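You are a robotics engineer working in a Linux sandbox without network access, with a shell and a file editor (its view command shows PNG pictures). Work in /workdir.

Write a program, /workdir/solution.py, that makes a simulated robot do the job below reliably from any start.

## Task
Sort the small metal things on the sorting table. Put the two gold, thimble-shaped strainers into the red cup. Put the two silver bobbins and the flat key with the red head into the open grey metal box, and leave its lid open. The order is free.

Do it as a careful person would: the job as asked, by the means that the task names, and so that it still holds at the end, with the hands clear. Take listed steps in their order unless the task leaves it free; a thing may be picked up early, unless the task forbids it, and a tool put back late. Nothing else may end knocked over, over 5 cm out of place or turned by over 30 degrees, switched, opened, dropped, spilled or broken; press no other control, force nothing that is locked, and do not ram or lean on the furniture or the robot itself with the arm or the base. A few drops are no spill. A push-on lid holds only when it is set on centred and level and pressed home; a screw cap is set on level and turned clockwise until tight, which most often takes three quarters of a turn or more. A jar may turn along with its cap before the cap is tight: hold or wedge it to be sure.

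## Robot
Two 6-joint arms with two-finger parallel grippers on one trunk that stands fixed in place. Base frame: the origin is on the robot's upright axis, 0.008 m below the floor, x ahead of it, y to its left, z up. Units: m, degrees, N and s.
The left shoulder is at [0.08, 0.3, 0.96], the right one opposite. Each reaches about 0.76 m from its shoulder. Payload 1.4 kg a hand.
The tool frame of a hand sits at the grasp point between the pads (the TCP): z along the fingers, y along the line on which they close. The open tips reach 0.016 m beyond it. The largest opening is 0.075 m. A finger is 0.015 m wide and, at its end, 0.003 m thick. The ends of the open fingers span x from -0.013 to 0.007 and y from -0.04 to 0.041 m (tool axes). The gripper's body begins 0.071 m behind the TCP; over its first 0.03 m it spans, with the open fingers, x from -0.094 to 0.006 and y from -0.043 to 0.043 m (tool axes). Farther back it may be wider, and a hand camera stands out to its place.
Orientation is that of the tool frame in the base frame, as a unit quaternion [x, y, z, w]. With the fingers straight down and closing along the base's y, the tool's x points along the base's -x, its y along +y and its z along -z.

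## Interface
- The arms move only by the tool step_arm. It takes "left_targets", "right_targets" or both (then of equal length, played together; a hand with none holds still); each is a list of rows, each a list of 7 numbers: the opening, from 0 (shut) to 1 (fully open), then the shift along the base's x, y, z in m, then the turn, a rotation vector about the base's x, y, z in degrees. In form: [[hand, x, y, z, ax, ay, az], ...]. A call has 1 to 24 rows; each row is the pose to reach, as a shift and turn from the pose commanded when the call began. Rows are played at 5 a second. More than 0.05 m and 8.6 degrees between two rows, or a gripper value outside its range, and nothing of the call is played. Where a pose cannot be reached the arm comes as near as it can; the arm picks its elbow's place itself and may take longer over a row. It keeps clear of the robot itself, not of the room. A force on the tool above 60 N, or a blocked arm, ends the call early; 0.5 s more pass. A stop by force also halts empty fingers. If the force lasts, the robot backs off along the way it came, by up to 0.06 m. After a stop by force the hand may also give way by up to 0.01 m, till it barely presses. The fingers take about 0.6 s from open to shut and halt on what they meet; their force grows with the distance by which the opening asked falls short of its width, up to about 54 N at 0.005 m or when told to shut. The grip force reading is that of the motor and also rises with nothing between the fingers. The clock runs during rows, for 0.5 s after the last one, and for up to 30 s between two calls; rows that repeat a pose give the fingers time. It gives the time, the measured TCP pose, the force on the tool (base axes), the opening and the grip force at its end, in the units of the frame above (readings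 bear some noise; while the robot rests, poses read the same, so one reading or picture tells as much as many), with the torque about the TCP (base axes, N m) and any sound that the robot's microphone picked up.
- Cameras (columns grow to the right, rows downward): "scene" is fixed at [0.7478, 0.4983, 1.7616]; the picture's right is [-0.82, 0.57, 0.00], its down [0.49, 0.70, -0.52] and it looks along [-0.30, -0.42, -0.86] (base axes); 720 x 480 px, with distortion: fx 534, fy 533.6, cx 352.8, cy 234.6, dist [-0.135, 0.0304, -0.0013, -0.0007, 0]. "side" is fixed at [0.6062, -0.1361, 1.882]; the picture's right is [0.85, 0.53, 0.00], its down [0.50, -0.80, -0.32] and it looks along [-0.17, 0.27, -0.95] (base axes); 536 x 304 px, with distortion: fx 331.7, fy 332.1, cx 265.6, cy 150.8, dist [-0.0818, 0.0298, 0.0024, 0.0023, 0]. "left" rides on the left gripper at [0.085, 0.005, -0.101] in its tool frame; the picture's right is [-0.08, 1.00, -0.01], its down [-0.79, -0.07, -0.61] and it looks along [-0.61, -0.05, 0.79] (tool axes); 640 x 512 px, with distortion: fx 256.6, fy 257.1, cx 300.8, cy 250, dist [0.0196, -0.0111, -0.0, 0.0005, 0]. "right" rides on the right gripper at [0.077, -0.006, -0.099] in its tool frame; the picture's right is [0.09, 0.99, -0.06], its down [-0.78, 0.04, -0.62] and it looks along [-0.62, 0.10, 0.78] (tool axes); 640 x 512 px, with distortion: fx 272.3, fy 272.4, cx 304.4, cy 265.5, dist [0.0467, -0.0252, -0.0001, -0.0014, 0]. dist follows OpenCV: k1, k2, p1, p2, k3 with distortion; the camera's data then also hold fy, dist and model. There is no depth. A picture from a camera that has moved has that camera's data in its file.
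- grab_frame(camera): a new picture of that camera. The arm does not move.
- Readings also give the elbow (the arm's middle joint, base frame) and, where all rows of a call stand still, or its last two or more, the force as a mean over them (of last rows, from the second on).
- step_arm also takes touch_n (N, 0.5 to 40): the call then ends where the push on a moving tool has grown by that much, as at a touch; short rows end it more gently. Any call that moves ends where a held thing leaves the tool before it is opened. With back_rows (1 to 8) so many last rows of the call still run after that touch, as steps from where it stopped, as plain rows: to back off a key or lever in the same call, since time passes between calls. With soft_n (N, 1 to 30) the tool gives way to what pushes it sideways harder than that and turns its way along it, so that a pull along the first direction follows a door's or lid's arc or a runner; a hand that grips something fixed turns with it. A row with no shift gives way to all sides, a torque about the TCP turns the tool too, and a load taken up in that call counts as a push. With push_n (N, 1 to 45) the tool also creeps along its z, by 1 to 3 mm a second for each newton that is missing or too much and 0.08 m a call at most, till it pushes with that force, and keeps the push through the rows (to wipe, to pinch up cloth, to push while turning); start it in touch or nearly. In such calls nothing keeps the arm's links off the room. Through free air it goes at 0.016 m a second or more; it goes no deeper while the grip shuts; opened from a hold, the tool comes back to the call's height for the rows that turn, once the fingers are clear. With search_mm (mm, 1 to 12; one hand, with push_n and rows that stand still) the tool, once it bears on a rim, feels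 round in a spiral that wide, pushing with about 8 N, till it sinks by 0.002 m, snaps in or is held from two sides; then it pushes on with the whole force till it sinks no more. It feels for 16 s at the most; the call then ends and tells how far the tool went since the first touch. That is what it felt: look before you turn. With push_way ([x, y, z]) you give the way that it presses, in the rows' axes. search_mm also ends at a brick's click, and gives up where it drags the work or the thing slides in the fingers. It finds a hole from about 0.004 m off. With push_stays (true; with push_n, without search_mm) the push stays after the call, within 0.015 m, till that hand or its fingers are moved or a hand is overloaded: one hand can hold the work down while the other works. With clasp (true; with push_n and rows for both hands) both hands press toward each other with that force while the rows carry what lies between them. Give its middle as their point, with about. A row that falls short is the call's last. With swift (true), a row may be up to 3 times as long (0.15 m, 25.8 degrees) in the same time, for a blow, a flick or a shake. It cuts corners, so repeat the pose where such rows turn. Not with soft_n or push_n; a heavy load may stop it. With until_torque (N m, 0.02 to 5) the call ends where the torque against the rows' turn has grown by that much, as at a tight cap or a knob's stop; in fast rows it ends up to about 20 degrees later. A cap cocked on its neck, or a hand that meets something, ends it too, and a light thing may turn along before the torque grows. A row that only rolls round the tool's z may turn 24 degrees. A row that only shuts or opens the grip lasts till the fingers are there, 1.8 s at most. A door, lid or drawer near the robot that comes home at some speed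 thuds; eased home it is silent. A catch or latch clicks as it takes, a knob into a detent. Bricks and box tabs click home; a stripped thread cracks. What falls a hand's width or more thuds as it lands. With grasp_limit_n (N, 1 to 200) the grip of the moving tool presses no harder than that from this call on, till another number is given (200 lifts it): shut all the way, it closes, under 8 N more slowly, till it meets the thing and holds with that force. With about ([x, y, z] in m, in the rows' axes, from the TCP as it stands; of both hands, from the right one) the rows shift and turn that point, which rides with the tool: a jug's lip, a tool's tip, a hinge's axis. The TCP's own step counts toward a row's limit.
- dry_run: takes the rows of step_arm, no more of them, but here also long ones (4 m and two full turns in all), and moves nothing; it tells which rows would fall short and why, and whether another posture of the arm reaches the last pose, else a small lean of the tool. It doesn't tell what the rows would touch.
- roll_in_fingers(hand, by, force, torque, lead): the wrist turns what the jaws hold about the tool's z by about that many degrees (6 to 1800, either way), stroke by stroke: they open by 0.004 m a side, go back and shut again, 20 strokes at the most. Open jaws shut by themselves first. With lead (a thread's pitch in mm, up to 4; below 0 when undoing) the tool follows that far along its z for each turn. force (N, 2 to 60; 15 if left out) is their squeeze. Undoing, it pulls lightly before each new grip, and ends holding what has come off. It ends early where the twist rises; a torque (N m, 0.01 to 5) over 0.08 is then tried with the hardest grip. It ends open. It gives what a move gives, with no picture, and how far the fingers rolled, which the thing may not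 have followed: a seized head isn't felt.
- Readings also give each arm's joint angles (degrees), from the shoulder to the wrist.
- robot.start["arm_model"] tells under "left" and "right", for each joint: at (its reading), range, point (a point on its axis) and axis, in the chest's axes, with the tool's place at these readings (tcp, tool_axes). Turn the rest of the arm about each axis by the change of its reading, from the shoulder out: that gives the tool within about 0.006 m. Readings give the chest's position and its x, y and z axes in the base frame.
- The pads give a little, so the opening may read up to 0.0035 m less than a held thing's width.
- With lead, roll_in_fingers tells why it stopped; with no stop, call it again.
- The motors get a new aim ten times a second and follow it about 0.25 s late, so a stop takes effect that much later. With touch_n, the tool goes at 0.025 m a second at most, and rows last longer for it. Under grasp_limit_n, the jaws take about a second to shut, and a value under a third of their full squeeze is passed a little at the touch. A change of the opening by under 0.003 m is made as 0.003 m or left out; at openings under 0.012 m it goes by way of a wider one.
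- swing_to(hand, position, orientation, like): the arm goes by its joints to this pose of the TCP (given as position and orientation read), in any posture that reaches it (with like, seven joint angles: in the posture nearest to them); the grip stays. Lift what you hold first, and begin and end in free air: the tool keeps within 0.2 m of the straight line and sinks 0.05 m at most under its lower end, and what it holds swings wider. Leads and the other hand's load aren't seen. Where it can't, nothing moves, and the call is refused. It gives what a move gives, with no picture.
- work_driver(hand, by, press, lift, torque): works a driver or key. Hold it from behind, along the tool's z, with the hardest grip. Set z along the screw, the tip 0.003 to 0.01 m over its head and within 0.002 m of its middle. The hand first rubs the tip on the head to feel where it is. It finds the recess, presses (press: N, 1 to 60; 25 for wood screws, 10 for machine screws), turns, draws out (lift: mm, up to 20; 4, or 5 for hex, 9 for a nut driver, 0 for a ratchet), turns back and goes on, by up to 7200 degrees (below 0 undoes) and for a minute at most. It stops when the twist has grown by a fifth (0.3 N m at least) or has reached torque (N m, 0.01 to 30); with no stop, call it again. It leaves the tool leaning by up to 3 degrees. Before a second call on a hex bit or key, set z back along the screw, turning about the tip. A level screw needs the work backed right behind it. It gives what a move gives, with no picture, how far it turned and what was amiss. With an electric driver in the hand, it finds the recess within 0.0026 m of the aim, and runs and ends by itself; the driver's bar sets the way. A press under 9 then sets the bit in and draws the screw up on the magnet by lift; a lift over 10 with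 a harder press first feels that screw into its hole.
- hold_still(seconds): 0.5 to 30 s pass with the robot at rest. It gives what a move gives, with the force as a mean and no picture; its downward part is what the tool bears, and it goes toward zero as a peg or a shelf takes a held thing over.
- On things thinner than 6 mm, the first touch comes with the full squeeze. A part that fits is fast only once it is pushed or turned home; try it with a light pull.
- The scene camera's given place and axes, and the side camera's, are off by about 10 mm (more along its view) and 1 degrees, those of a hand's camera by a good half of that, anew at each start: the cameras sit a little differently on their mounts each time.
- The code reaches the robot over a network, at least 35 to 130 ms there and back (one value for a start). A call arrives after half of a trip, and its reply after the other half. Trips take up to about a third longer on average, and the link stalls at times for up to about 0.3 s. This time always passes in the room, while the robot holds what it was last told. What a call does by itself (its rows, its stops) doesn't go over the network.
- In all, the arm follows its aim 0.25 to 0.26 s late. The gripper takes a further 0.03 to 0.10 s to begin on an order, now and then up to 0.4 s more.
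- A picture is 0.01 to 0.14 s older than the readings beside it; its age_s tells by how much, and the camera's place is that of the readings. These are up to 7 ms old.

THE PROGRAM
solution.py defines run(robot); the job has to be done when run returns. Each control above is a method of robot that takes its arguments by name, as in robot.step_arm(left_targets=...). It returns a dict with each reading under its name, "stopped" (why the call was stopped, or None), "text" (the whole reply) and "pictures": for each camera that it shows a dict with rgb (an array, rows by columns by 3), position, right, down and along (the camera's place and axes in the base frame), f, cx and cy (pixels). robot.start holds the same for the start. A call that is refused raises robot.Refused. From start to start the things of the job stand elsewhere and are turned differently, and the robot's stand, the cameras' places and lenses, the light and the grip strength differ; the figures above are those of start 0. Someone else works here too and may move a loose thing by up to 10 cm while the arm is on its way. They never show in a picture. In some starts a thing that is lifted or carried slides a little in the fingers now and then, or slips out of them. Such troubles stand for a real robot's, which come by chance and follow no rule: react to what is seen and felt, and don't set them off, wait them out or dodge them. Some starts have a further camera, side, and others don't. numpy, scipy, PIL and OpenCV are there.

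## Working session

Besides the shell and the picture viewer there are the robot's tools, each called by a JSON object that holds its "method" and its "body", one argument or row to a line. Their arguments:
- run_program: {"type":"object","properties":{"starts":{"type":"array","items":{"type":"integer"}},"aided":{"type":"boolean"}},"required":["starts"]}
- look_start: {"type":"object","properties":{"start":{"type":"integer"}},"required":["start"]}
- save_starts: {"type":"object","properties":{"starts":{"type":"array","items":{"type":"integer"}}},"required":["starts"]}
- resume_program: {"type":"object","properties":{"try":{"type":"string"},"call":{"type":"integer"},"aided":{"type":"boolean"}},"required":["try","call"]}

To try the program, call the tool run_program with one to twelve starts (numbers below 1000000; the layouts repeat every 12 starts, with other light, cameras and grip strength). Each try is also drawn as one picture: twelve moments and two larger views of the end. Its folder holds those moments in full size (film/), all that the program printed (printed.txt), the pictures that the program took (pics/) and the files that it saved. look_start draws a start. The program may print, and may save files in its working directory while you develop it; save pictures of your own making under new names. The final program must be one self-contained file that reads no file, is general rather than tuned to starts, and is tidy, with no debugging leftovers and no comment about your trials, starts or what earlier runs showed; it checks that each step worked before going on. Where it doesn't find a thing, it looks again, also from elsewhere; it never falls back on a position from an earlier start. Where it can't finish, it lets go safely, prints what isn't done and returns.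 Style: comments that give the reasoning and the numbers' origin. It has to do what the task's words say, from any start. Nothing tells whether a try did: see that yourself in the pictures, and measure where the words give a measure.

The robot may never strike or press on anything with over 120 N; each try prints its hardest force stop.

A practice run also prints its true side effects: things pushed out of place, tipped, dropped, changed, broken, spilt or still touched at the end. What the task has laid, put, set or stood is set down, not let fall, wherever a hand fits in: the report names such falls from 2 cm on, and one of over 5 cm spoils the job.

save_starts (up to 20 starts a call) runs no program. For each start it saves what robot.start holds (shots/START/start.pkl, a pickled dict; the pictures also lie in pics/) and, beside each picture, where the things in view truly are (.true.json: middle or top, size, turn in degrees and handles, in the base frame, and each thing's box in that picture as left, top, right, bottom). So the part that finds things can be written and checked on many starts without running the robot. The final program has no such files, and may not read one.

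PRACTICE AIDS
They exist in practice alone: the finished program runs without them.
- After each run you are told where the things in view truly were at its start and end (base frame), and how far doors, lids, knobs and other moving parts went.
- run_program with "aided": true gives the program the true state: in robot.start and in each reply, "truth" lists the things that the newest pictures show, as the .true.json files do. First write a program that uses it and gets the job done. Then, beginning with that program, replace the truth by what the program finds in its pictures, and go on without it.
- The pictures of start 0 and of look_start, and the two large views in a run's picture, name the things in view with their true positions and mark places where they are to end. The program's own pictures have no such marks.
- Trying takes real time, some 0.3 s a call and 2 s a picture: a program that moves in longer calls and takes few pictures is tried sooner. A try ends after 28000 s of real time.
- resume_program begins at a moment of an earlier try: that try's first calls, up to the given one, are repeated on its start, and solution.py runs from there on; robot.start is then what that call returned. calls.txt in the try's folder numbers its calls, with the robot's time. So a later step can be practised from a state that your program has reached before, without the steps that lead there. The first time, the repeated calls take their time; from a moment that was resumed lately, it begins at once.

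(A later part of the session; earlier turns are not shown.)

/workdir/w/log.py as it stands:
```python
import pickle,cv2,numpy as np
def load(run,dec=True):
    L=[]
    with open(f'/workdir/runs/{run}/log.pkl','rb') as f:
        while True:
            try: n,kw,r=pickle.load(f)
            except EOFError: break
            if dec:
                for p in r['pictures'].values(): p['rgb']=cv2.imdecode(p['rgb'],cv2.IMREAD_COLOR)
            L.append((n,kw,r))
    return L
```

{"method": "run_program", "body": {
  "starts": [120,121,122,123,124,125,126,127,128,129,130,131],
  "aided": false
}}

```text
start 120: the program ran to its end; ended at 319 s after 172 calls; force stops 0; side effects: none; picture: runs/015_start120/film.png
truly, at the start (base frame, m): inlet strainer middle [0.537, -0.001, 0.892], turned -53.0 degrees; coin cup middle [0.675, 0.017, 0.893], turned 60.0 degrees; inlet strainer middle [0.489, -0.16, 0.888], turned -150.0 degrees; bobbin middle [0.511, 0.119, 0.878], turned -85.0 degrees; cash box middle [0.561, 0.344, 0.894], turned -88.0 degrees; bobbin middle [0.449, 0.374, 0.874], turned 17.0 degrees; coin drawer key middle [0.423, 0.219, 0.871], turned -168.0 degrees; amenity tray middle [0.522, 0.06, 0.875], turned -81.0 degrees; cash box lid middle [0.69, 0.349, 1.001], turned to 105.0 degrees (shut 0.0, open 105.0); table napkin middle [0.465, 0.712, 0.886], its own corners [[0.482, 0.802, 0.868], [0.547, 0.669, 0.905], [0.467, 0.58, 0.87], [0.42, 0.737, 0.868]], 35% lying open; ticket printer print key middle [0.746, 0.341, 0.916], slid to -0.0 (shut 0.0, open 0.003)
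truly, at the end (base frame, m): inlet strainer middle [0.681, -0.001, 0.892], turned -49.0 degrees; coin cup middle [0.675, 0.017, 0.893], turned 60.0 degrees; inlet strainer middle [0.675, 0.03, 0.892], turned -93.0 degrees; bobbin middle [0.535, 0.277, 0.885], turned -75.0 degrees; cash box middle [0.561, 0.344, 0.894], turned -88.0 degrees; bobbin middle [0.515, 0.283, 0.878], turned 22.0 degrees; coin drawer key middle [0.527, 0.376, 0.875], turned -176.0 degrees; table napkin middle [0.465, 0.712, 0.886], its own corners [[0.482, 0.802, 0.868], [0.547, 0.669, 0.905], [0.467, 0.58, 0.87], [0.42, 0.737, 0.868]], 35% lying open; cash box lid middle [0.69, 0.349, 1.001], turned to 105.0 degrees (shut 0.0, open 105.0); amenity tray middle [0.522, 0.06, 0.875], turned -81.0 degrees
truly, parts that move: cash box lid turns from 0 (shut) to 105 (open) degrees: 105 at the start, 105 to 105 on the way, 105 at the end; ticket printer print key slides from 0 (shut) to 3 (open) mm: -0 at the start, -0 to -0 on the way, -0 at the end; ticket printer lid turns from 0 (shut) to 100 (open) degrees: -0 at the start, -0 to -0 on the way, -0 at the end; laundry scale tare button slides from 0 (shut) to 2 (open) mm: -0 at the start, -0 to -0 on the way, -0 at the end

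start 121: the program ran to its end; ended at 343 s after 186 calls; force stops 0; side effects: none; picture: runs/015_start121/film.png
truly, at the start (base frame, m): inlet strainer middle [0.441, -0.082, 0.88], turned -14.0 degrees; coin cup middle [0.628, -0.021, 0.881], turned 83.0 degrees; inlet strainer middle [0.576, -0.198, 0.876], turned 70.0 degrees; bobbin middle [0.479, 0.022, 0.866], turned 168.0 degrees; cash box middle [0.576, 0.232, 0.88], turned -95.0 degrees; bobbin middle [0.44, 0.375, 0.862], turned -34.0 degrees; coin drawer key middle [0.424, 0.153, 0.859], turned 26.0 degrees; amenity tray middle [0.481, -0.046, 0.863], turned -108.0 degrees; cash box lid middle [0.697, 0.221, 0.981], turned to 105.0 degrees (shut 0.0, open 105.0); table napkin middle [0.521, 0.615, 0.874], its own corners [[0.549, 0.702, 0.856], [0.596, 0.562, 0.893], [0.505, 0.485, 0.858], [0.479, 0.646, 0.856]], 35% lying open; ticket printer print key middle [0.751, 0.211, 0.904], slid to -0.0 (shut 0.0, open 0.003); laundry scale tare button middle [0.761, -0.131, 0.92], slid to -0.0 (shut 0.0, open 0.002); ticket printer middle [0.798, 0.207, 0.911], turned -95.0 degrees; wool scarf middle [0.693, 0.633, 0.893], its own corners [[0.703, 0.439, 0.882], [0.805, 0.376, 0.879], [0.635, 0.793, 0.895], [0.577, 0.874, 0.857]], 20% lying open
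truly, at the end (base frame, m): inlet strainer middle [0.638, -0.037, 0.88], turned -33.0 degrees; coin cup middle [0.628, -0.021, 0.881], turned 83.0 degrees; inlet strainer middle [0.63, -0.004, 0.88], turned 134.0 degrees; bobbin middle [0.543, 0.299, 0.866], turned -126.0 degrees; cash box middle [0.576, 0.232, 0.88], turned -95.0 degrees; bobbin middle [0.597, 0.262, 0.866], turned -54.0 degrees; coin drawer key middle [0.569, 0.202, 0.862], turned -8.0 degrees; table napkin middle [0.521, 0.615, 0.874], its own corners [[0.549, 0.702, 0.856], [0.596, 0.562, 0.893], [0.505, 0.485, 0.858], [0.479, 0.646, 0.856]], 35% lying open; amenity tray middle [0.481, -0.046, 0.863], turned -108.0 degrees
truly, parts that move: cash box lid turns from 0 (shut) to 105 (open) degrees: 105 at the start, 105 to 105 on the way, 105 at the end; ticket printer print key slides from 0 (shut) to 3 (open) mm: -0 at the start, -0 to -0 on the way, -0 at the end; laundry scale tare button slides from 0 (shut) to 2 (open) mm: -0 at the start, -0 to -0 on the way, -0 at the end; ticket printer lid turns from 0 (shut) to 100 (open) degrees: -0 at the start, -0 to -0 on the way, -0 at the end
Looking again, as the strainer is no longer where it was.

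start 122: the program ran to its end; ended at 308 s after 169 calls; force stops 0; side effects: none; picture: runs/015_start122/film.png
truly, at the start (base frame, m): inlet strainer middle [0.486, -0.031, 0.89], turned 70.0 degrees; coin cup middle [0.656, -0.001, 0.891], turned -126.0 degrees; inlet strainer middle [0.496, -0.15, 0.886], turned -145.0 degrees; bobbin middle [0.482, 0.033, 0.876], turned 29.0 degrees; cash box middle [0.568, 0.253, 0.892], turned -90.0 degrees; bobbin middle [0.441, 0.261, 0.872], turned 70.0 degrees; coin drawer key middle [0.442, 0.171, 0.869], turned -118.0 degrees; amenity tray middle [0.493, -0.01, 0.873], turned -85.0 degrees; cash box lid middle [0.698, 0.254, 1.0], turned to 105.0 degrees (shut 0.0, open 105.0); table napkin middle [0.485, 0.624, 0.884], its own corners [[0.505, 0.713, 0.866], [0.565, 0.578, 0.903], [0.482, 0.492, 0.868], [0.441, 0.651, 0.866]], 35% lying open; ticket printer print key middle [0.753, 0.244, 0.914], slid to -0.0 (shut 0.0, open 0.003); ticket printer middle [0.8, 0.244, 0.921], turned -90.0 degrees; laundry scale tare button middle [0.795, -0.137, 0.93], slid to -0.0 (shut 0.0, open 0.002); wool scarf middle [0.655, 0.658, 0.903], its own corners [[0.683, 0.466, 0.892], [0.791, 0.413, 0.89], [0.582, 0.811, 0.905], [0.517, 0.887, 0.867]], 20% lying open
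truly, at the end (base frame, m): inlet strainer middle [0.672, -0.008, 0.89], turned 18.0 degrees; coin cup middle [0.655, 0.001, 0.891], turned -126.0 degrees; inlet strainer middle [0.651, 0.016, 0.894], turned -154.0 degrees; bobbin middle [0.58, 0.183, 0.876], turned 57.0 degrees; cash box middle [0.568, 0.253, 0.892], turned -90.0 degrees; bobbin middle [0.546, 0.217, 0.876], turned 70.0 degrees; coin drawer key middle [0.55, 0.289, 0.873], turned 174.0 degrees; table napkin middle [0.485, 0.624, 0.884], its own corners [[0.505, 0.713, 0.866], [0.565, 0.578, 0.903], [0.482, 0.492, 0.868], [0.441, 0.651, 0.866]], 35% lying open; cash box lid middle [0.698, 0.254, 1.0], turned to 105.0 degrees (shut 0.0, open 105.0)
truly, parts that move: cash box lid turns from 0 (shut) to 105 (open) degrees: 105 at the start, 105 to 105 on the way, 105 at the end; ticket printer print key slides from 0 (shut) to 3 (open) mm: -0 at the start, -0 to -0 on the way, -0 at the end; laundry scale tare button slides from 0 (shut) to 2 (open) mm: -0 at the start, -0 to -0 on the way, -0 at the end; ticket printer lid turns from 0 (shut) to 100 (open) degrees: -0 at the start, -0 to -0 on the way, -0 at the end

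start 123: the program ran to its end; ended at 316 s after 183 calls; force stops 0; side effects: none; picture: runs/015_start123/film.png
truly, at the start (base frame, m): inlet strainer middle [0.494, -0.063, 0.888], turned -114.0 degrees; coin cup middle [0.681, -0.1, 0.889], turned 79.0 degrees; inlet strainer middle [0.509, -0.249, 0.884], turned -50.0 degrees; bobbin middle [0.508, 0.016, 0.874], turned 59.0 degrees; cash box middle [0.61, 0.217, 0.892], turned -94.0 degrees; bobbin middle [0.494, 0.33, 0.87], turned -139.0 degrees; coin drawer key middle [0.469, 0.234, 0.867], turned 91.0 degrees; amenity tray middle [0.52, -0.033, 0.871], turned -105.0 degrees; table napkin middle [0.556, 0.593, 0.882], its own corners [[0.583, 0.681, 0.864], [0.632, 0.541, 0.901], [0.543, 0.462, 0.866], [0.514, 0.623, 0.864]], 35% lying open; cash box lid middle [0.749, 0.207, 1.008], turned to 105.0 degrees (shut 0.0, open 105.0); ticket printer print key middle [0.794, 0.194, 0.912], slid to -0.0 (shut 0.0, open 0.003); laundry scale tare button middle [0.814, -0.213, 0.928], slid to -0.0 (shut 0.0, open 0.002)
truly, at the end (base frame, m): inlet strainer middle [0.7, -0.101, 0.888], turned -94.0 degrees; coin cup middle [0.686, -0.096, 0.889], turned 79.0 degrees; inlet strainer middle [0.669, -0.088, 0.888], turned -44.0 degrees; bobbin middle [0.635, 0.288, 0.875], turned 83.0 degrees; cash box middle [0.61, 0.217, 0.892], turned -94.0 degrees; bobbin middle [0.592, 0.257, 0.875], turned -150.0 degrees; coin drawer key middle [0.568, 0.173, 0.871], turned 171.0 degrees; table napkin middle [0.556, 0.593, 0.882], its own corners [[0.583, 0.681, 0.864], [0.632, 0.541, 0.901], [0.543, 0.462, 0.866], [0.514, 0.623, 0.864]], 35% lying open
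truly, parts that move: cash box lid turns from 0 (shut) to 105 (open) degrees: 105 at the start, 105 to 105 on the way, 105 at the end; ticket printer print key slides from 0 (shut) to 3 (open) mm: -0 at the start, -0 to -0 on the way, -0 at the end; laundry scale tare button slides from 0 (shut) to 2 (open) mm: -0 at the start, -0 to -0 on the way, -0 at the end; ticket printer lid turns from 0 (shut) to 100 (open) degrees: -0 at the start, -0 to -0 on the way, -0 at the end

start 124: the program ran to its end; ended at 348 s after 179 calls; force stops 0; side effects: none; picture: runs/015_start124/film.png
truly, at the start (base frame, m): inlet strainer middle [0.541, -0.106, 0.877], turned -156.0 degrees; coin cup middle [0.683, -0.158, 0.878], turned -63.0 degrees; inlet strainer middle [0.453, -0.268, 0.873], turned -9.0 degrees; bobbin middle [0.53, 0.012, 0.863], turned -57.0 degrees; cash box middle [0.605, 0.207, 0.881], turned -93.0 degrees; bobbin middle [0.458, 0.27, 0.859], turned -84.0 degrees; coin drawer key middle [0.474, 0.218, 0.856], turned 14.0 degrees; amenity tray middle [0.536, -0.053, 0.86], turned -80.0 degrees; table napkin middle [0.546, 0.582, 0.871], its own corners [[0.572, 0.67, 0.854], [0.623, 0.531, 0.89], [0.535, 0.451, 0.855], [0.504, 0.611, 0.854]], 35% lying open; cash box lid middle [0.744, 0.198, 0.996], turned to 105.0 degrees (shut 0.0, open 105.0); ticket printer print key middle [0.789, 0.186, 0.901], slid to -0.0 (shut 0.0, open 0.003); laundry scale tare button middle [0.831, -0.231, 0.917], slid to -0.0 (shut 0.0, open 0.002); wool scarf middle [0.718, 0.606, 0.89], its own corners [[0.734, 0.412, 0.879], [0.838, 0.352, 0.877], [0.655, 0.763, 0.893], [0.595, 0.843, 0.854]], 20% lying open
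truly, at the end (base frame, m): inlet strainer middle [0.697, -0.171, 0.877], turned 172.0 degrees; coin cup middle [0.683, -0.158, 0.878], turned -63.0 degrees; inlet strainer middle [0.668, -0.161, 0.877], turned -8.0 degrees; bobbin middle [0.616, 0.288, 0.864], turned -34.0 degrees; cash box middle [0.605, 0.207, 0.881], turned -93.0 degrees; coin drawer key middle [0.594, 0.172, 0.86], turned -10.0 degrees; table napkin middle [0.546, 0.582, 0.871], its own corners [[0.572, 0.67, 0.854], [0.623, 0.531, 0.89], [0.535, 0.451, 0.855], [0.504, 0.611, 0.854]], 35% lying open
truly, parts that move: cash box lid turns from 0 (shut) to 105 (open) degrees: 105 at the start, 105 to 105 on the way, 105 at the end; ticket printer print key slides from 0 (shut) to 3 (open) mm: -0 at the start, -0 to -0 on the way, -0 at the end; laundry scale tare button slides from 0 (shut) to 2 (open) mm: -0 at the start, -0 to -0 on the way, -0 at the end; ticket printer lid turns from 0 (shut) to 100 (open) degrees: -0 at the start, -0 to -0 on the way, -0 at the end

start 125: the program ran to its end; ended at 308 s after 170 calls; force stops 0; side effects: none; picture: runs/015_start125/film.png
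truly, at the start (base frame, m): inlet strainer middle [0.509, -0.062, 0.892], turned -82.0 degrees; coin cup middle [0.641, -0.098, 0.893], turned -80.0 degrees; inlet strainer middle [0.485, -0.304, 0.888], turned -18.0 degrees; bobbin middle [0.511, -0.003, 0.879], turned 177.0 degrees; cash box middle [0.566, 0.2, 0.893], turned -86.0 degrees; bobbin middle [0.398, 0.259, 0.875], turned -135.0 degrees; coin drawer key middle [0.428, 0.09, 0.871], turned -115.0 degrees; amenity tray middle [0.516, -0.063, 0.875], turned -94.0 degrees; table napkin middle [0.444, 0.564, 0.886], its own corners [[0.457, 0.655, 0.869], [0.527, 0.524, 0.905], [0.45, 0.433, 0.87], [0.398, 0.588, 0.869]], 35% lying open; cash box lid middle [0.686, 0.209, 0.992], turned to 105.0 degrees (shut 0.0, open 105.0); laundry scale tare button middle [0.796, -0.188, 0.932], slid to -0.0 (shut 0.0, open 0.002); wool scarf middle [0.611, 0.611, 0.905], its own corners [[0.653, 0.421, 0.894], [0.764, 0.376, 0.892], [0.526, 0.758, 0.908], [0.456, 0.829, 0.87]], 20% lying open
truly, at the end (base frame, m): inlet strainer middle [0.652, -0.105, 0.892], turned -151.0 degrees; coin cup middle [0.637, -0.092, 0.893], turned -85.0 degrees; inlet strainer middle [0.618, -0.092, 0.892], turned -31.0 degrees; bobbin middle [0.524, 0.262, 0.878], turned -159.0 degrees; cash box middle [0.566, 0.2, 0.893], turned -86.0 degrees; bobbin middle [0.563, 0.231, 0.878], turned -141.0 degrees; coin drawer key middle [0.561, 0.157, 0.875], turned -11.0 degrees; table napkin middle [0.444, 0.564, 0.886], its own corners [[0.457, 0.655, 0.869], [0.527, 0.524, 0.905], [0.45, 0.433, 0.87], [0.398, 0.588, 0.869]], 35% lying open; wool scarf middle [0.611, 0.611, 0.905], its own corners [[0.653, 0.421, 0.894], [0.764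, 0.376, 0.892], [0.526, 0.758, 0.908], [0.456, 0.829, 0.87]], 20% lying open; amenity tray middle [0.516, -0.061, 0.875], turned -94.0 degrees
truly, parts that move: cash box lid turns from 0 (shut) to 105 (open) degrees: 105 at the start, 105 to 105 on the way, 105 at the end; laundry scale tare button slides from 0 (shut) to 2 (open) mm: -0 at the start, -0 to -0 on the way, -0 at the end; ticket printer lid turns from 0 (shut) to 100 (open) degrees: -0 at the start, -0 to -0 on the way, -0 at the end; ticket printer print key slides from 0 (shut) to 3 (open) mm: -0 at the start, -0 to -0 on the way, -0 at the end

start 126: the program ran to its end; ended at 292 s after 167 calls; force stops 0; side effects: none; picture: runs/015_start126/film.png
truly, at the start (base frame, m): inlet strainer middle [0.487, -0.031, 0.883], turned -88.0 degrees; coin cup middle [0.716, -0.117, 0.884], turned 22.0 degrees; inlet strainer middle [0.453, -0.243, 0.879], turned 42.0 degrees; bobbin middle [0.526, 0.003, 0.869], turned -127.0 degrees; cash box middle [0.605, 0.246, 0.885], turned -95.0 degrees; bobbin middle [0.457, 0.228, 0.865], turned 113.0 degrees; coin drawer key middle [0.468, 0.135, 0.862], turned 54.0 degrees; amenity tray middle [0.508, -0.035, 0.866], turned -102.0 degrees; cash box lid middle [0.733, 0.234, 0.992], turned to 105.0 degrees (shut 0.0, open 105.0); table napkin middle [0.559, 0.624, 0.877], its own corners [[0.588, 0.71, 0.859], [0.634, 0.57, 0.896], [0.544, 0.493, 0.861], [0.518, 0.654, 0.859]], 35% lying open; ticket printer print key middle [0.788, 0.219, 0.907], slid to -0.0 (shut 0.0, open 0.003); laundry scale tare button middle [0.818, -0.183, 0.923], slid to -0.0 (shut 0.0, open 0.002)
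truly, at the end (base frame, m): inlet strainer middle [0.736, -0.121, 0.883], turned -118.0 degrees; coin cup middle [0.718, -0.118, 0.884], turned 23.0 degrees; inlet strainer middle [0.702, -0.116, 0.883], turned 38.0 degrees; bobbin middle [0.56, 0.182, 0.869], turned -100.0 degrees; cash box middle [0.605, 0.246, 0.885], turned -95.0 degrees; bobbin middle [0.605, 0.211, 0.869], turned 119.0 degrees; coin drawer key middle [0.606, 0.282, 0.866], turned -7.0 degrees; table napkin middle [0.559, 0.624, 0.877], its own corners [[0.588, 0.71, 0.859], [0.634, 0.57, 0.896], [0.544, 0.493, 0.861], [0.518, 0.654, 0.859]], 35% lying open
truly, parts that move: cash box lid turns from 0 (shut) to 105 (open) degrees: 105 at the start, 105 to 105 on the way, 105 at the end; ticket printer print key slides from 0 (shut) to 3 (open) mm: -0 at the start, -0 to -0 on the way, -0 at the end; laundry scale tare button slides from 0 (shut) to 2 (open) mm: -0 at the start, -0 to -0 on the way, -0 at the end; ticket printer lid turns from 0 (shut) to 100 (open) degrees: -0 at the start, -0 to -0 on the way, -0 at the end

start 127: the program ran to its end; ended at 447 s after 227 calls; force stops 0; side effects: none; picture: runs/015_start127/film.png
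truly, at the start (base frame, m): inlet strainer middle [0.519, 0.06, 0.893], turned -145.0 degrees; coin cup middle [0.677, 0.113, 0.894], turned 109.0 degrees; inlet strainer middle [0.522, -0.134, 0.889], turned -106.0 degrees; bobbin middle [0.493, 0.146, 0.879], turned 14.0 degrees; cash box middle [0.543, 0.353, 0.895], turned -88.0 degrees; bobbin middle [0.396, 0.483, 0.875], turned 118.0 degrees; coin drawer key middle [0.406, 0.241, 0.872], turned 152.0 degrees; amenity tray middle [0.501, 0.088, 0.876], turned -98.0 degrees; cash box lid middle [0.673, 0.358, 1.003], turned to 105.0 degrees (shut 0.0, open 105.0); ticket printer print key middle [0.728, 0.35, 0.917], slid to -0.0 (shut 0.0, open 0.003); table napkin middle [0.446, 0.721, 0.887], its own corners [[0.463, 0.81, 0.869], [0.528, 0.677, 0.906], [0.448, 0.589, 0.871], [0.401, 0.745, 0.869]], 35% lying open
truly, at the end (base frame, m): inlet strainer middle [0.691, 0.1, 0.893], turned -152.0 degrees; coin cup middle [0.677, 0.113, 0.894], turned 109.0 degrees; inlet strainer middle [0.662, 0.112, 0.893], turned -95.0 degrees; bobbin middle [0.501, 0.421, 0.879], turned 40.0 degrees; cash box middle [0.543, 0.353, 0.895], turned -88.0 degrees; bobbin middle [0.544, 0.387, 0.879], turned 95.0 degrees; coin drawer key middle [0.512, 0.313, 0.876], turned -174.0 degrees; table napkin middle [0.446, 0.721, 0.887], its own corners [[0.463, 0.81, 0.869], [0.528, 0.677, 0.906], [0.448, 0.589, 0.871], [0.401, 0.745, 0.869]], 35% lying open; cash box lid middle [0.673, 0.358, 1.003], turned to 105.0 degrees (shut 0.0, open 105.0); amenity tray middle [0.501, 0.088, 0.876], turned -98.0 degrees
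truly, parts that move: cash box lid turns from 0 (shut) to 105 (open) degrees: 105 at the start, 105 to 105 on the way, 105 at the end; ticket printer print key slides from 0 (shut) to 3 (open) mm: -0 at the start, -0 to -0 on the way, -0 at the end; ticket printer lid turns from 0 (shut) to 100 (open) degrees: -0 at the start, -0 to -0 on the way, -0 at the end; laundry scale tare button slides from 0 (shut) to 2 (open) mm: -0 at the start, -0 to -0 on the way, -0 at the end
Looking again, as the strainer is no longer where it was.

start 128: the program ran to its end; ended at 311 s after 167 calls; force stops 0; side effects: none; picture: runs/015_start128/film.png
truly, at the start (base frame, m): inlet strainer middle [0.493, -0.035, 0.885], turned -141.0 degrees; coin cup middle [0.683, 0.017, 0.886], turned -22.0 degrees; inlet strainer middle [0.425, -0.198, 0.881], turned -143.0 degrees; bobbin middle [0.456, 0.071, 0.871], turned 43.0 degrees; cash box middle [0.564, 0.278, 0.889], turned -91.0 degrees; bobbin middle [0.45, 0.403, 0.867], turned 101.0 degrees; coin drawer key middle [0.423, 0.231, 0.864], turned -120.0 degrees; amenity tray middle [0.48, 0.023, 0.868], turned -89.0 degrees; cash box lid middle [0.704, 0.277, 1.005], turned to 105.0 degrees (shut 0.0, open 105.0); table napkin middle [0.489, 0.66, 0.879], its own corners [[0.511, 0.749, 0.861], [0.568, 0.613, 0.898], [0.484, 0.529, 0.863], [0.446, 0.687, 0.861]], 35% lying open; ticket printer middle [0.799, 0.276, 0.916], turned -91.0 degrees; laundry scale tare button middle [0.785, -0.092, 0.925], slid to -0.0 (shut 0.0, open 0.002)
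truly, at the end (base frame, m): inlet strainer middle [0.699, 0.029, 0.885], turned -141.0 degrees; coin cup middle [0.683, 0.019, 0.886], turned -23.0 degrees; inlet strainer middle [0.673, 0.011, 0.885], turned -141.0 degrees; bobbin middle [0.585, 0.202, 0.872], turned 71.0 degrees; cash box middle [0.564, 0.278, 0.889], turned -91.0 degrees; bobbin middle [0.542, 0.314, 0.872], turned 103.0 degrees; coin drawer key middle [0.527, 0.242, 0.868], turned 178.0 degrees; table napkin middle [0.489, 0.66, 0.879], its own corners [[0.511, 0.749, 0.861], [0.568, 0.613, 0.898], [0.484, 0.529, 0.863], [0.446, 0.687, 0.861]], 35% lying open; cash box lid middle [0.704, 0.277, 1.005], turned to 105.0 degrees (shut 0.0, open 105.0)
truly, parts that move: cash box lid turns from 0 (shut) to 105 (open) degrees: 105 at the start, 105 to 105 on the way, 105 at the end; laundry scale tare button slides from 0 (shut) to 2 (open) mm: -0 at the start, -0 to -0 on the way, -0 at the end; ticket printer lid turns from 0 (shut) to 100 (open) degrees: -0 at the start, -0 to -0 on the way, -0 at the end; ticket printer print key slides from 0 (shut) to 3 (open) mm: -0 at the start, -0 to -0 on the way, -0 at the end

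start 129: the program ran to its end; ended at 495 s after 247 calls; force stops 0; side effects: strainer on the floor; picture: runs/015_start129/film.png
truly, at the start (base frame, m): inlet strainer middle [0.552, -0.074, 0.875], turned 48.0 degrees; coin cup middle [0.647, -0.168, 0.876], turned 158.0 degrees; inlet strainer middle [0.429, -0.205, 0.871], turned -108.0 degrees; bobbin middle [0.544, -0.02, 0.862], turned -121.0 degrees; cash box middle [0.62, 0.193, 0.877], turned -97.0 degrees; bobbin middle [0.503, 0.26, 0.858], turned 20.0 degrees; coin drawer key middle [0.457, 0.184, 0.854], turned 117.0 degrees; amenity tray middle [0.529, -0.042, 0.858], turned -107.0 degrees; table napkin middle [0.575, 0.582, 0.869], its own corners [[0.606, 0.668, 0.852], [0.649, 0.527, 0.888], [0.557, 0.452, 0.853], [0.535, 0.614, 0.852]], 35% lying open; cash box lid middle [0.746, 0.179, 0.982], turned to 105.0 degrees (shut 0.0, open 105.0); laundry scale tare button middle [0.77, -0.223, 0.915], slid to -0.0 (shut 0.0, open 0.002)
truly, at the end (base frame, m): inlet strainer middle [0.654, -0.151, 0.875], turned 81.0 degrees; coin cup middle [0.647, -0.168, 0.876], turned 158.0 degrees; inlet strainer middle [-0.114, -0.474, 0.004], turned 66.0 degrees; bobbin middle [0.576, 0.127, 0.861], turned -87.0 degrees; cash box middle [0.62, 0.193, 0.877], turned -97.0 degrees; bobbin middle [0.621, 0.157, 0.861], turned 3.0 degrees; coin drawer key middle [0.592, 0.229, 0.858], turned 169.0 degrees; table napkin middle [0.575, 0.582, 0.869], its own corners [[0.606, 0.668, 0.852], [0.649, 0.527, 0.888], [0.557, 0.452, 0.853], [0.535, 0.614, 0.852]], 35% lying open
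truly, parts that move: cash box lid turns from 0 (shut) to 105 (open) degrees: 105 at the start, 105 to 105 on the way, 105 at the end; laundry scale tare button slides from 0 (shut) to 2 (open) mm: -0 at the start, -0 to -0 on the way, -0 at the end; ticket printer lid turns from 0 (shut) to 100 (open) degrees: -0 at the start, -0 to -0 on the way, -0 at the end; ticket printer print key slides from 0 (shut) to 3 (open) mm: -0 at the start, -0 to -0 on the way, -0 at the end
Looking again, as the load slipped out of the fingers.
Looking again, as the bobbin is no longer where it was.
Not done: 1 x strainer not known to be in the cup.

start 130: the program ran to its end; ended at 310 s after 170 calls; force stops 0; side effects: none; picture: runs/015_start130/film.png
truly, at the start (base frame, m): inlet strainer middle [0.545, -0.082, 0.893], turned 47.0 degrees; coin cup middle [0.705, -0.039, 0.894], turned 161.0 degrees; inlet strainer middle [0.602, -0.285, 0.889], turned -122.0 degrees; bobbin middle [0.54, 0.03, 0.879], turned -128.0 degrees; cash box middle [0.637, 0.203, 0.893], turned -96.0 degrees; bobbin middle [0.497, 0.24, 0.875], turned -158.0 degrees; coin drawer key middle [0.483, 0.13, 0.872], turned -109.0 degrees; table napkin middle [0.588, 0.587, 0.887], its own corners [[0.619, 0.674, 0.869], [0.663, 0.533, 0.906], [0.571, 0.457, 0.871], [0.548, 0.618, 0.869]], 35% lying open; amenity tray middle [0.537, -0.041, 0.876], turned -89.0 degrees; cash box lid middle [0.758, 0.19, 0.994], turned to 105.0 degrees (shut 0.0, open 105.0)
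truly, at the end (base frame, m): inlet strainer middle [0.716, -0.052, 0.893], turned 26.0 degrees; coin cup middle [0.701, -0.044, 0.894], turned 164.0 degrees; inlet strainer middle [0.691, -0.031, 0.893], turned -146.0 degrees; bobbin middle [0.642, 0.135, 0.879], turned -67.0 degrees; cash box middle [0.637, 0.203, 0.893], turned -96.0 degrees; bobbin middle [0.616, 0.171, 0.879], turned -159.0 degrees; coin drawer key middle [0.631, 0.234, 0.875], turned -10.0 degrees; table napkin middle [0.588, 0.587, 0.887], its own corners [[0.619, 0.674, 0.869], [0.663, 0.533, 0.906], [0.571, 0.457, 0.871], [0.548, 0.618, 0.869]], 35% lying open
truly, parts that move: cash box lid turns from 0 (shut) to 105 (open) degrees: 105 at the start, 105 to 105 on the way, 105 at the end; laundry scale tare button slides from 0 (shut) to 2 (open) mm: -0 at the start, -0 to -0 on the way, -0 at the end; ticket printer lid turns from 0 (shut) to 100 (open) degrees: -0 at the start, -0 to -0 on the way, -0 at the end; ticket printer print key slides from 0 (shut) to 3 (open) mm: -0 at the start, -0 to -0 on the way, -0 at the end

start 131: the program ran to its end; ended at 718 s after 363 calls; force stops 0; side effects: none; picture: runs/015_start131/film.png
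truly, at the start (base frame, m): inlet strainer middle [0.596, -0.082, 0.886], turned 86.0 degrees; coin cup middle [0.749, -0.024, 0.888], turned 96.0 degrees; inlet strainer middle [0.704, -0.213, 0.882], turned 1.0 degrees; bobbin middle [0.594, -0.016, 0.873], turned 157.0 degrees; cash box middle [0.652, 0.21, 0.89], turned -93.0 degrees; bobbin middle [0.514, 0.231, 0.869], turned 68.0 degrees; coin drawer key middle [0.521, 0.167, 0.865], turned -56.0 degrees; amenity tray middle [0.584, -0.065, 0.869], turned -91.0 degrees; table napkin middle [0.589, 0.586, 0.881], its own corners [[0.614, 0.673, 0.863], [0.667, 0.535, 0.899], [0.579, 0.454, 0.864], [0.547, 0.614, 0.863]], 35% lying open; cash box lid middle [0.786, 0.204, 1.001], turned to 105.0 degrees (shut 0.0, open 105.0)
truly, at the end (base frame, m): inlet strainer middle [0.748, -0.003, 0.879], turned -137.0 degrees; coin cup middle [0.747, -0.021, 0.888], turned 103.0 degrees; inlet strainer middle [0.728, -0.03, 0.892], turned 19.0 degrees; bobbin middle [0.675, 0.282, 0.873], turned -113.0 degrees; cash box middle [0.652, 0.21, 0.89], turned -93.0 degrees; bobbin middle [0.633, 0.174, 0.873], turned 66.0 degrees; coin drawer key middle [0.649, 0.24, 0.87], turned -9.0 degrees; table napkin middle [0.589, 0.586, 0.881], its own corners [[0.614, 0.673, 0.863], [0.667, 0.535, 0.899], [0.579, 0.454, 0.864], [0.547, 0.614, 0.863]], 35% lying open
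truly, parts that move: cash box lid turns from 0 (shut) to 105 (open) degrees: 105 at the start, 105 to 105 on the way, 105 at the end; ticket printer print key slides from 0 (shut) to 3 (open) mm: -0 at the start, -0 to -0 on the way, -0 at the end; laundry scale tare button slides from 0 (shut) to 2 (open) mm: -0 at the start, -0 to -0 on the way, -0 at the end; ticket printer lid turns from 0 (shut) to 100 (open) degrees: -0 at the start, -0 to -0 on the way, -0 at the end
Looking again, as the load slipped out of the fingers.
Looking again, as the strainer does not go down into the cup.
Looking again, as the fingers missed the bobbin.
Looking again, as the fingers missed the bobbin.
```

```bash
cd /workdir/w && export OMP_NUM_THREADS=1 OPENBLAS_NUM_THREADS=1; python rep.py 015
```

```text
## 015_start120
53 ALL; 63 g strainer 19 dz-3; 70 fall18; 84 g strainer 20 dz-1; 91 fall19; 104 g bobbin 23 dz1; 110 fall4; 123 g key 25 dz2; 129 fall4; 143 g bobbin 24 dz-1; 150 fall13; 171 ALL; 172 cpu 84
## 015_start121
53 ALL; 55 SETBACK the strainer is no longer where it was; 72 ALL; 81 g strainer 20 dz2; 88 fall10; 99 g strainer 19 dz2; 105 fall6; 120 g key 25 dz2; 127 fall3; 138 g bobbin 23 dz-0; 145 fall2; 158 g bobbin 24 dz-4; 164 fall4; 185 ALL; 186 cpu 94
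## 015_start122
53 ALL; 61 g strainer 19 dz1; 68 fall7; 82 g strainer 18 dz0; 91 fall19; 104 g bobbin 24 dz-4; 110 fall2; 123 g key 25 dz2; 130 fall2; 142 g bobbin 24 dz0; 148 fall-1; 168 ALL; 169 cpu 87
## 015_start123
53 ALL; 62 g strainer 20 dz-2; 69 fall29; 83 g strainer 20 dz-2; 89 fall40; 100 fall20; 115 g key 25 dz2; 123 fall2; 134 g bobbin 24 dz0; 141 fall2; 153 g bobbin 24 dz-3; 162 fall8; 182 ALL; 183 cpu 86
## 015_start124
53 ALL; 62 g strainer 20 dz-3; 68 fall10; 80 g strainer 20 dz-2; 86 fall5; 99 g key 25 dz2; 106 fall2; 118 g bobbin 24 dz-2; 124 fall1; 135 g bobbin 24 dz4; 141 fall-0; 161 ALL; 178 ALL; 179 cpu 108
## 015_start125
53 ALL; 62 g strainer 19 dz-2; 70 fall7; 83 g strainer 19 dz-2; 89 fall6; 103 g key 25 dz2; 111 fall1; 123 g bobbin 24 dz2; 130 fall-0; 142 g bobbin 24 dz-4; 149 fall1; 169 ALL; 170 cpu 83
## 015_start126
53 ALL; 62 g strainer 19 dz-1; 69 fall20; 82 g strainer 20 dz-1; 88 fall19; 101 g bobbin 24 dz-3; 108 fall4; 119 g key 25 dz2; 126 fall8; 138 g bobbin 24 dz-1; 145 fall2; 166 ALL; 167 cpu 82
## 015_start127
53 ALL; 63 g strainer 20 dz-2; 71 fall13; 76 SETBACK the strainer is no longer where it was; 93 ALL; 110 ALL; 121 g strainer 20 dz-2; 128 fall34; 143 g key 25 dz2; 151 fall3; 163 g bobbin 24 dz-1; 169 fall3; 181 g bobbin 24 dz-1; 188 fall4; 209 ALL; 226 ALL; 227 cpu 136
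## 015_start128
53 ALL; 63 g strainer 20 dz-2; 71 fall11; 84 g strainer 19 dz-1; 91 fall20; 103 g key 25 dz2; 110 fall2; 121 g bobbin 23 dz-1; 128 fall1; 140 g bobbin 24 dz-3; 146 fall1; 166 ALL; 167 cpu 77
## 015_start129
53 ALL; 61 g strainer 19 dz-2; 67 fall-0; 79 g strainer 19 dz-1; 80 !! step_arm ['heard: thud, thud', 'stopped in row 6 (right hand): the held thing left the tool; the commanded pose is now the measured one']; 80 SETBACK the load slipped out of the fingers; 97 ALL; 114 ALL; 123 g bobbin 23 dz-0; 130 fall2; 143 g key 25 dz1; 150 fall4; 159 SETBACK the bobbin is no longer where it was; 177 ALL; 194 ALL; 202 g bobbin 23 dz1; 209 fall2; 229 ALL; 246 ALL; 247 cpu 168
## 015_start130
53 ALL; 61 g strainer 19 dz0; 67 fall5; 80 g strainer 20 dz-0; 88 fall13; 101 g bobbin 24 dz-3; 107 fall2; 122 g key 25 dz2; 130 fall4; 143 g bobbin 24 dz2; 149 fall2; 169 ALL; 170 cpu 77
## 015_start131
53 ALL; 62 g strainer 19 dz-4; 64 !! step_arm ['stopped in row 4 (right hand): the held thing left the tool; the commanded pose is now the measured one']; 64 SETBACK the load slipped out of the fingers; 81 ALL; 98 ALL; 107 g fallen strainer 20 dz-2; 115 fall46; 124 fall43; 130 SETBACK the strainer does not go down into the cup; 148 ALL; 158 g fallen strainer 19 dz-3; 166 fall38; 177 g strainer 18 dz-1; 186 fall24; 200 g bobbin 24 dz-3; 207 fall14; 223 g key 25 dz2; 231 fall2; 244 g bobbin 0 dz-5; 245 SETBACK the fingers missed the bobbin; 263 ALL; 273 g bobbin 0 dz3; 274 SETBACK the fingers missed the bobbin; 292 ALL; 309 ALL; 318 g bobbin 23 dz0; 325 fall1; 345 ALL; 362 ALL; 363 cpu 186
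```

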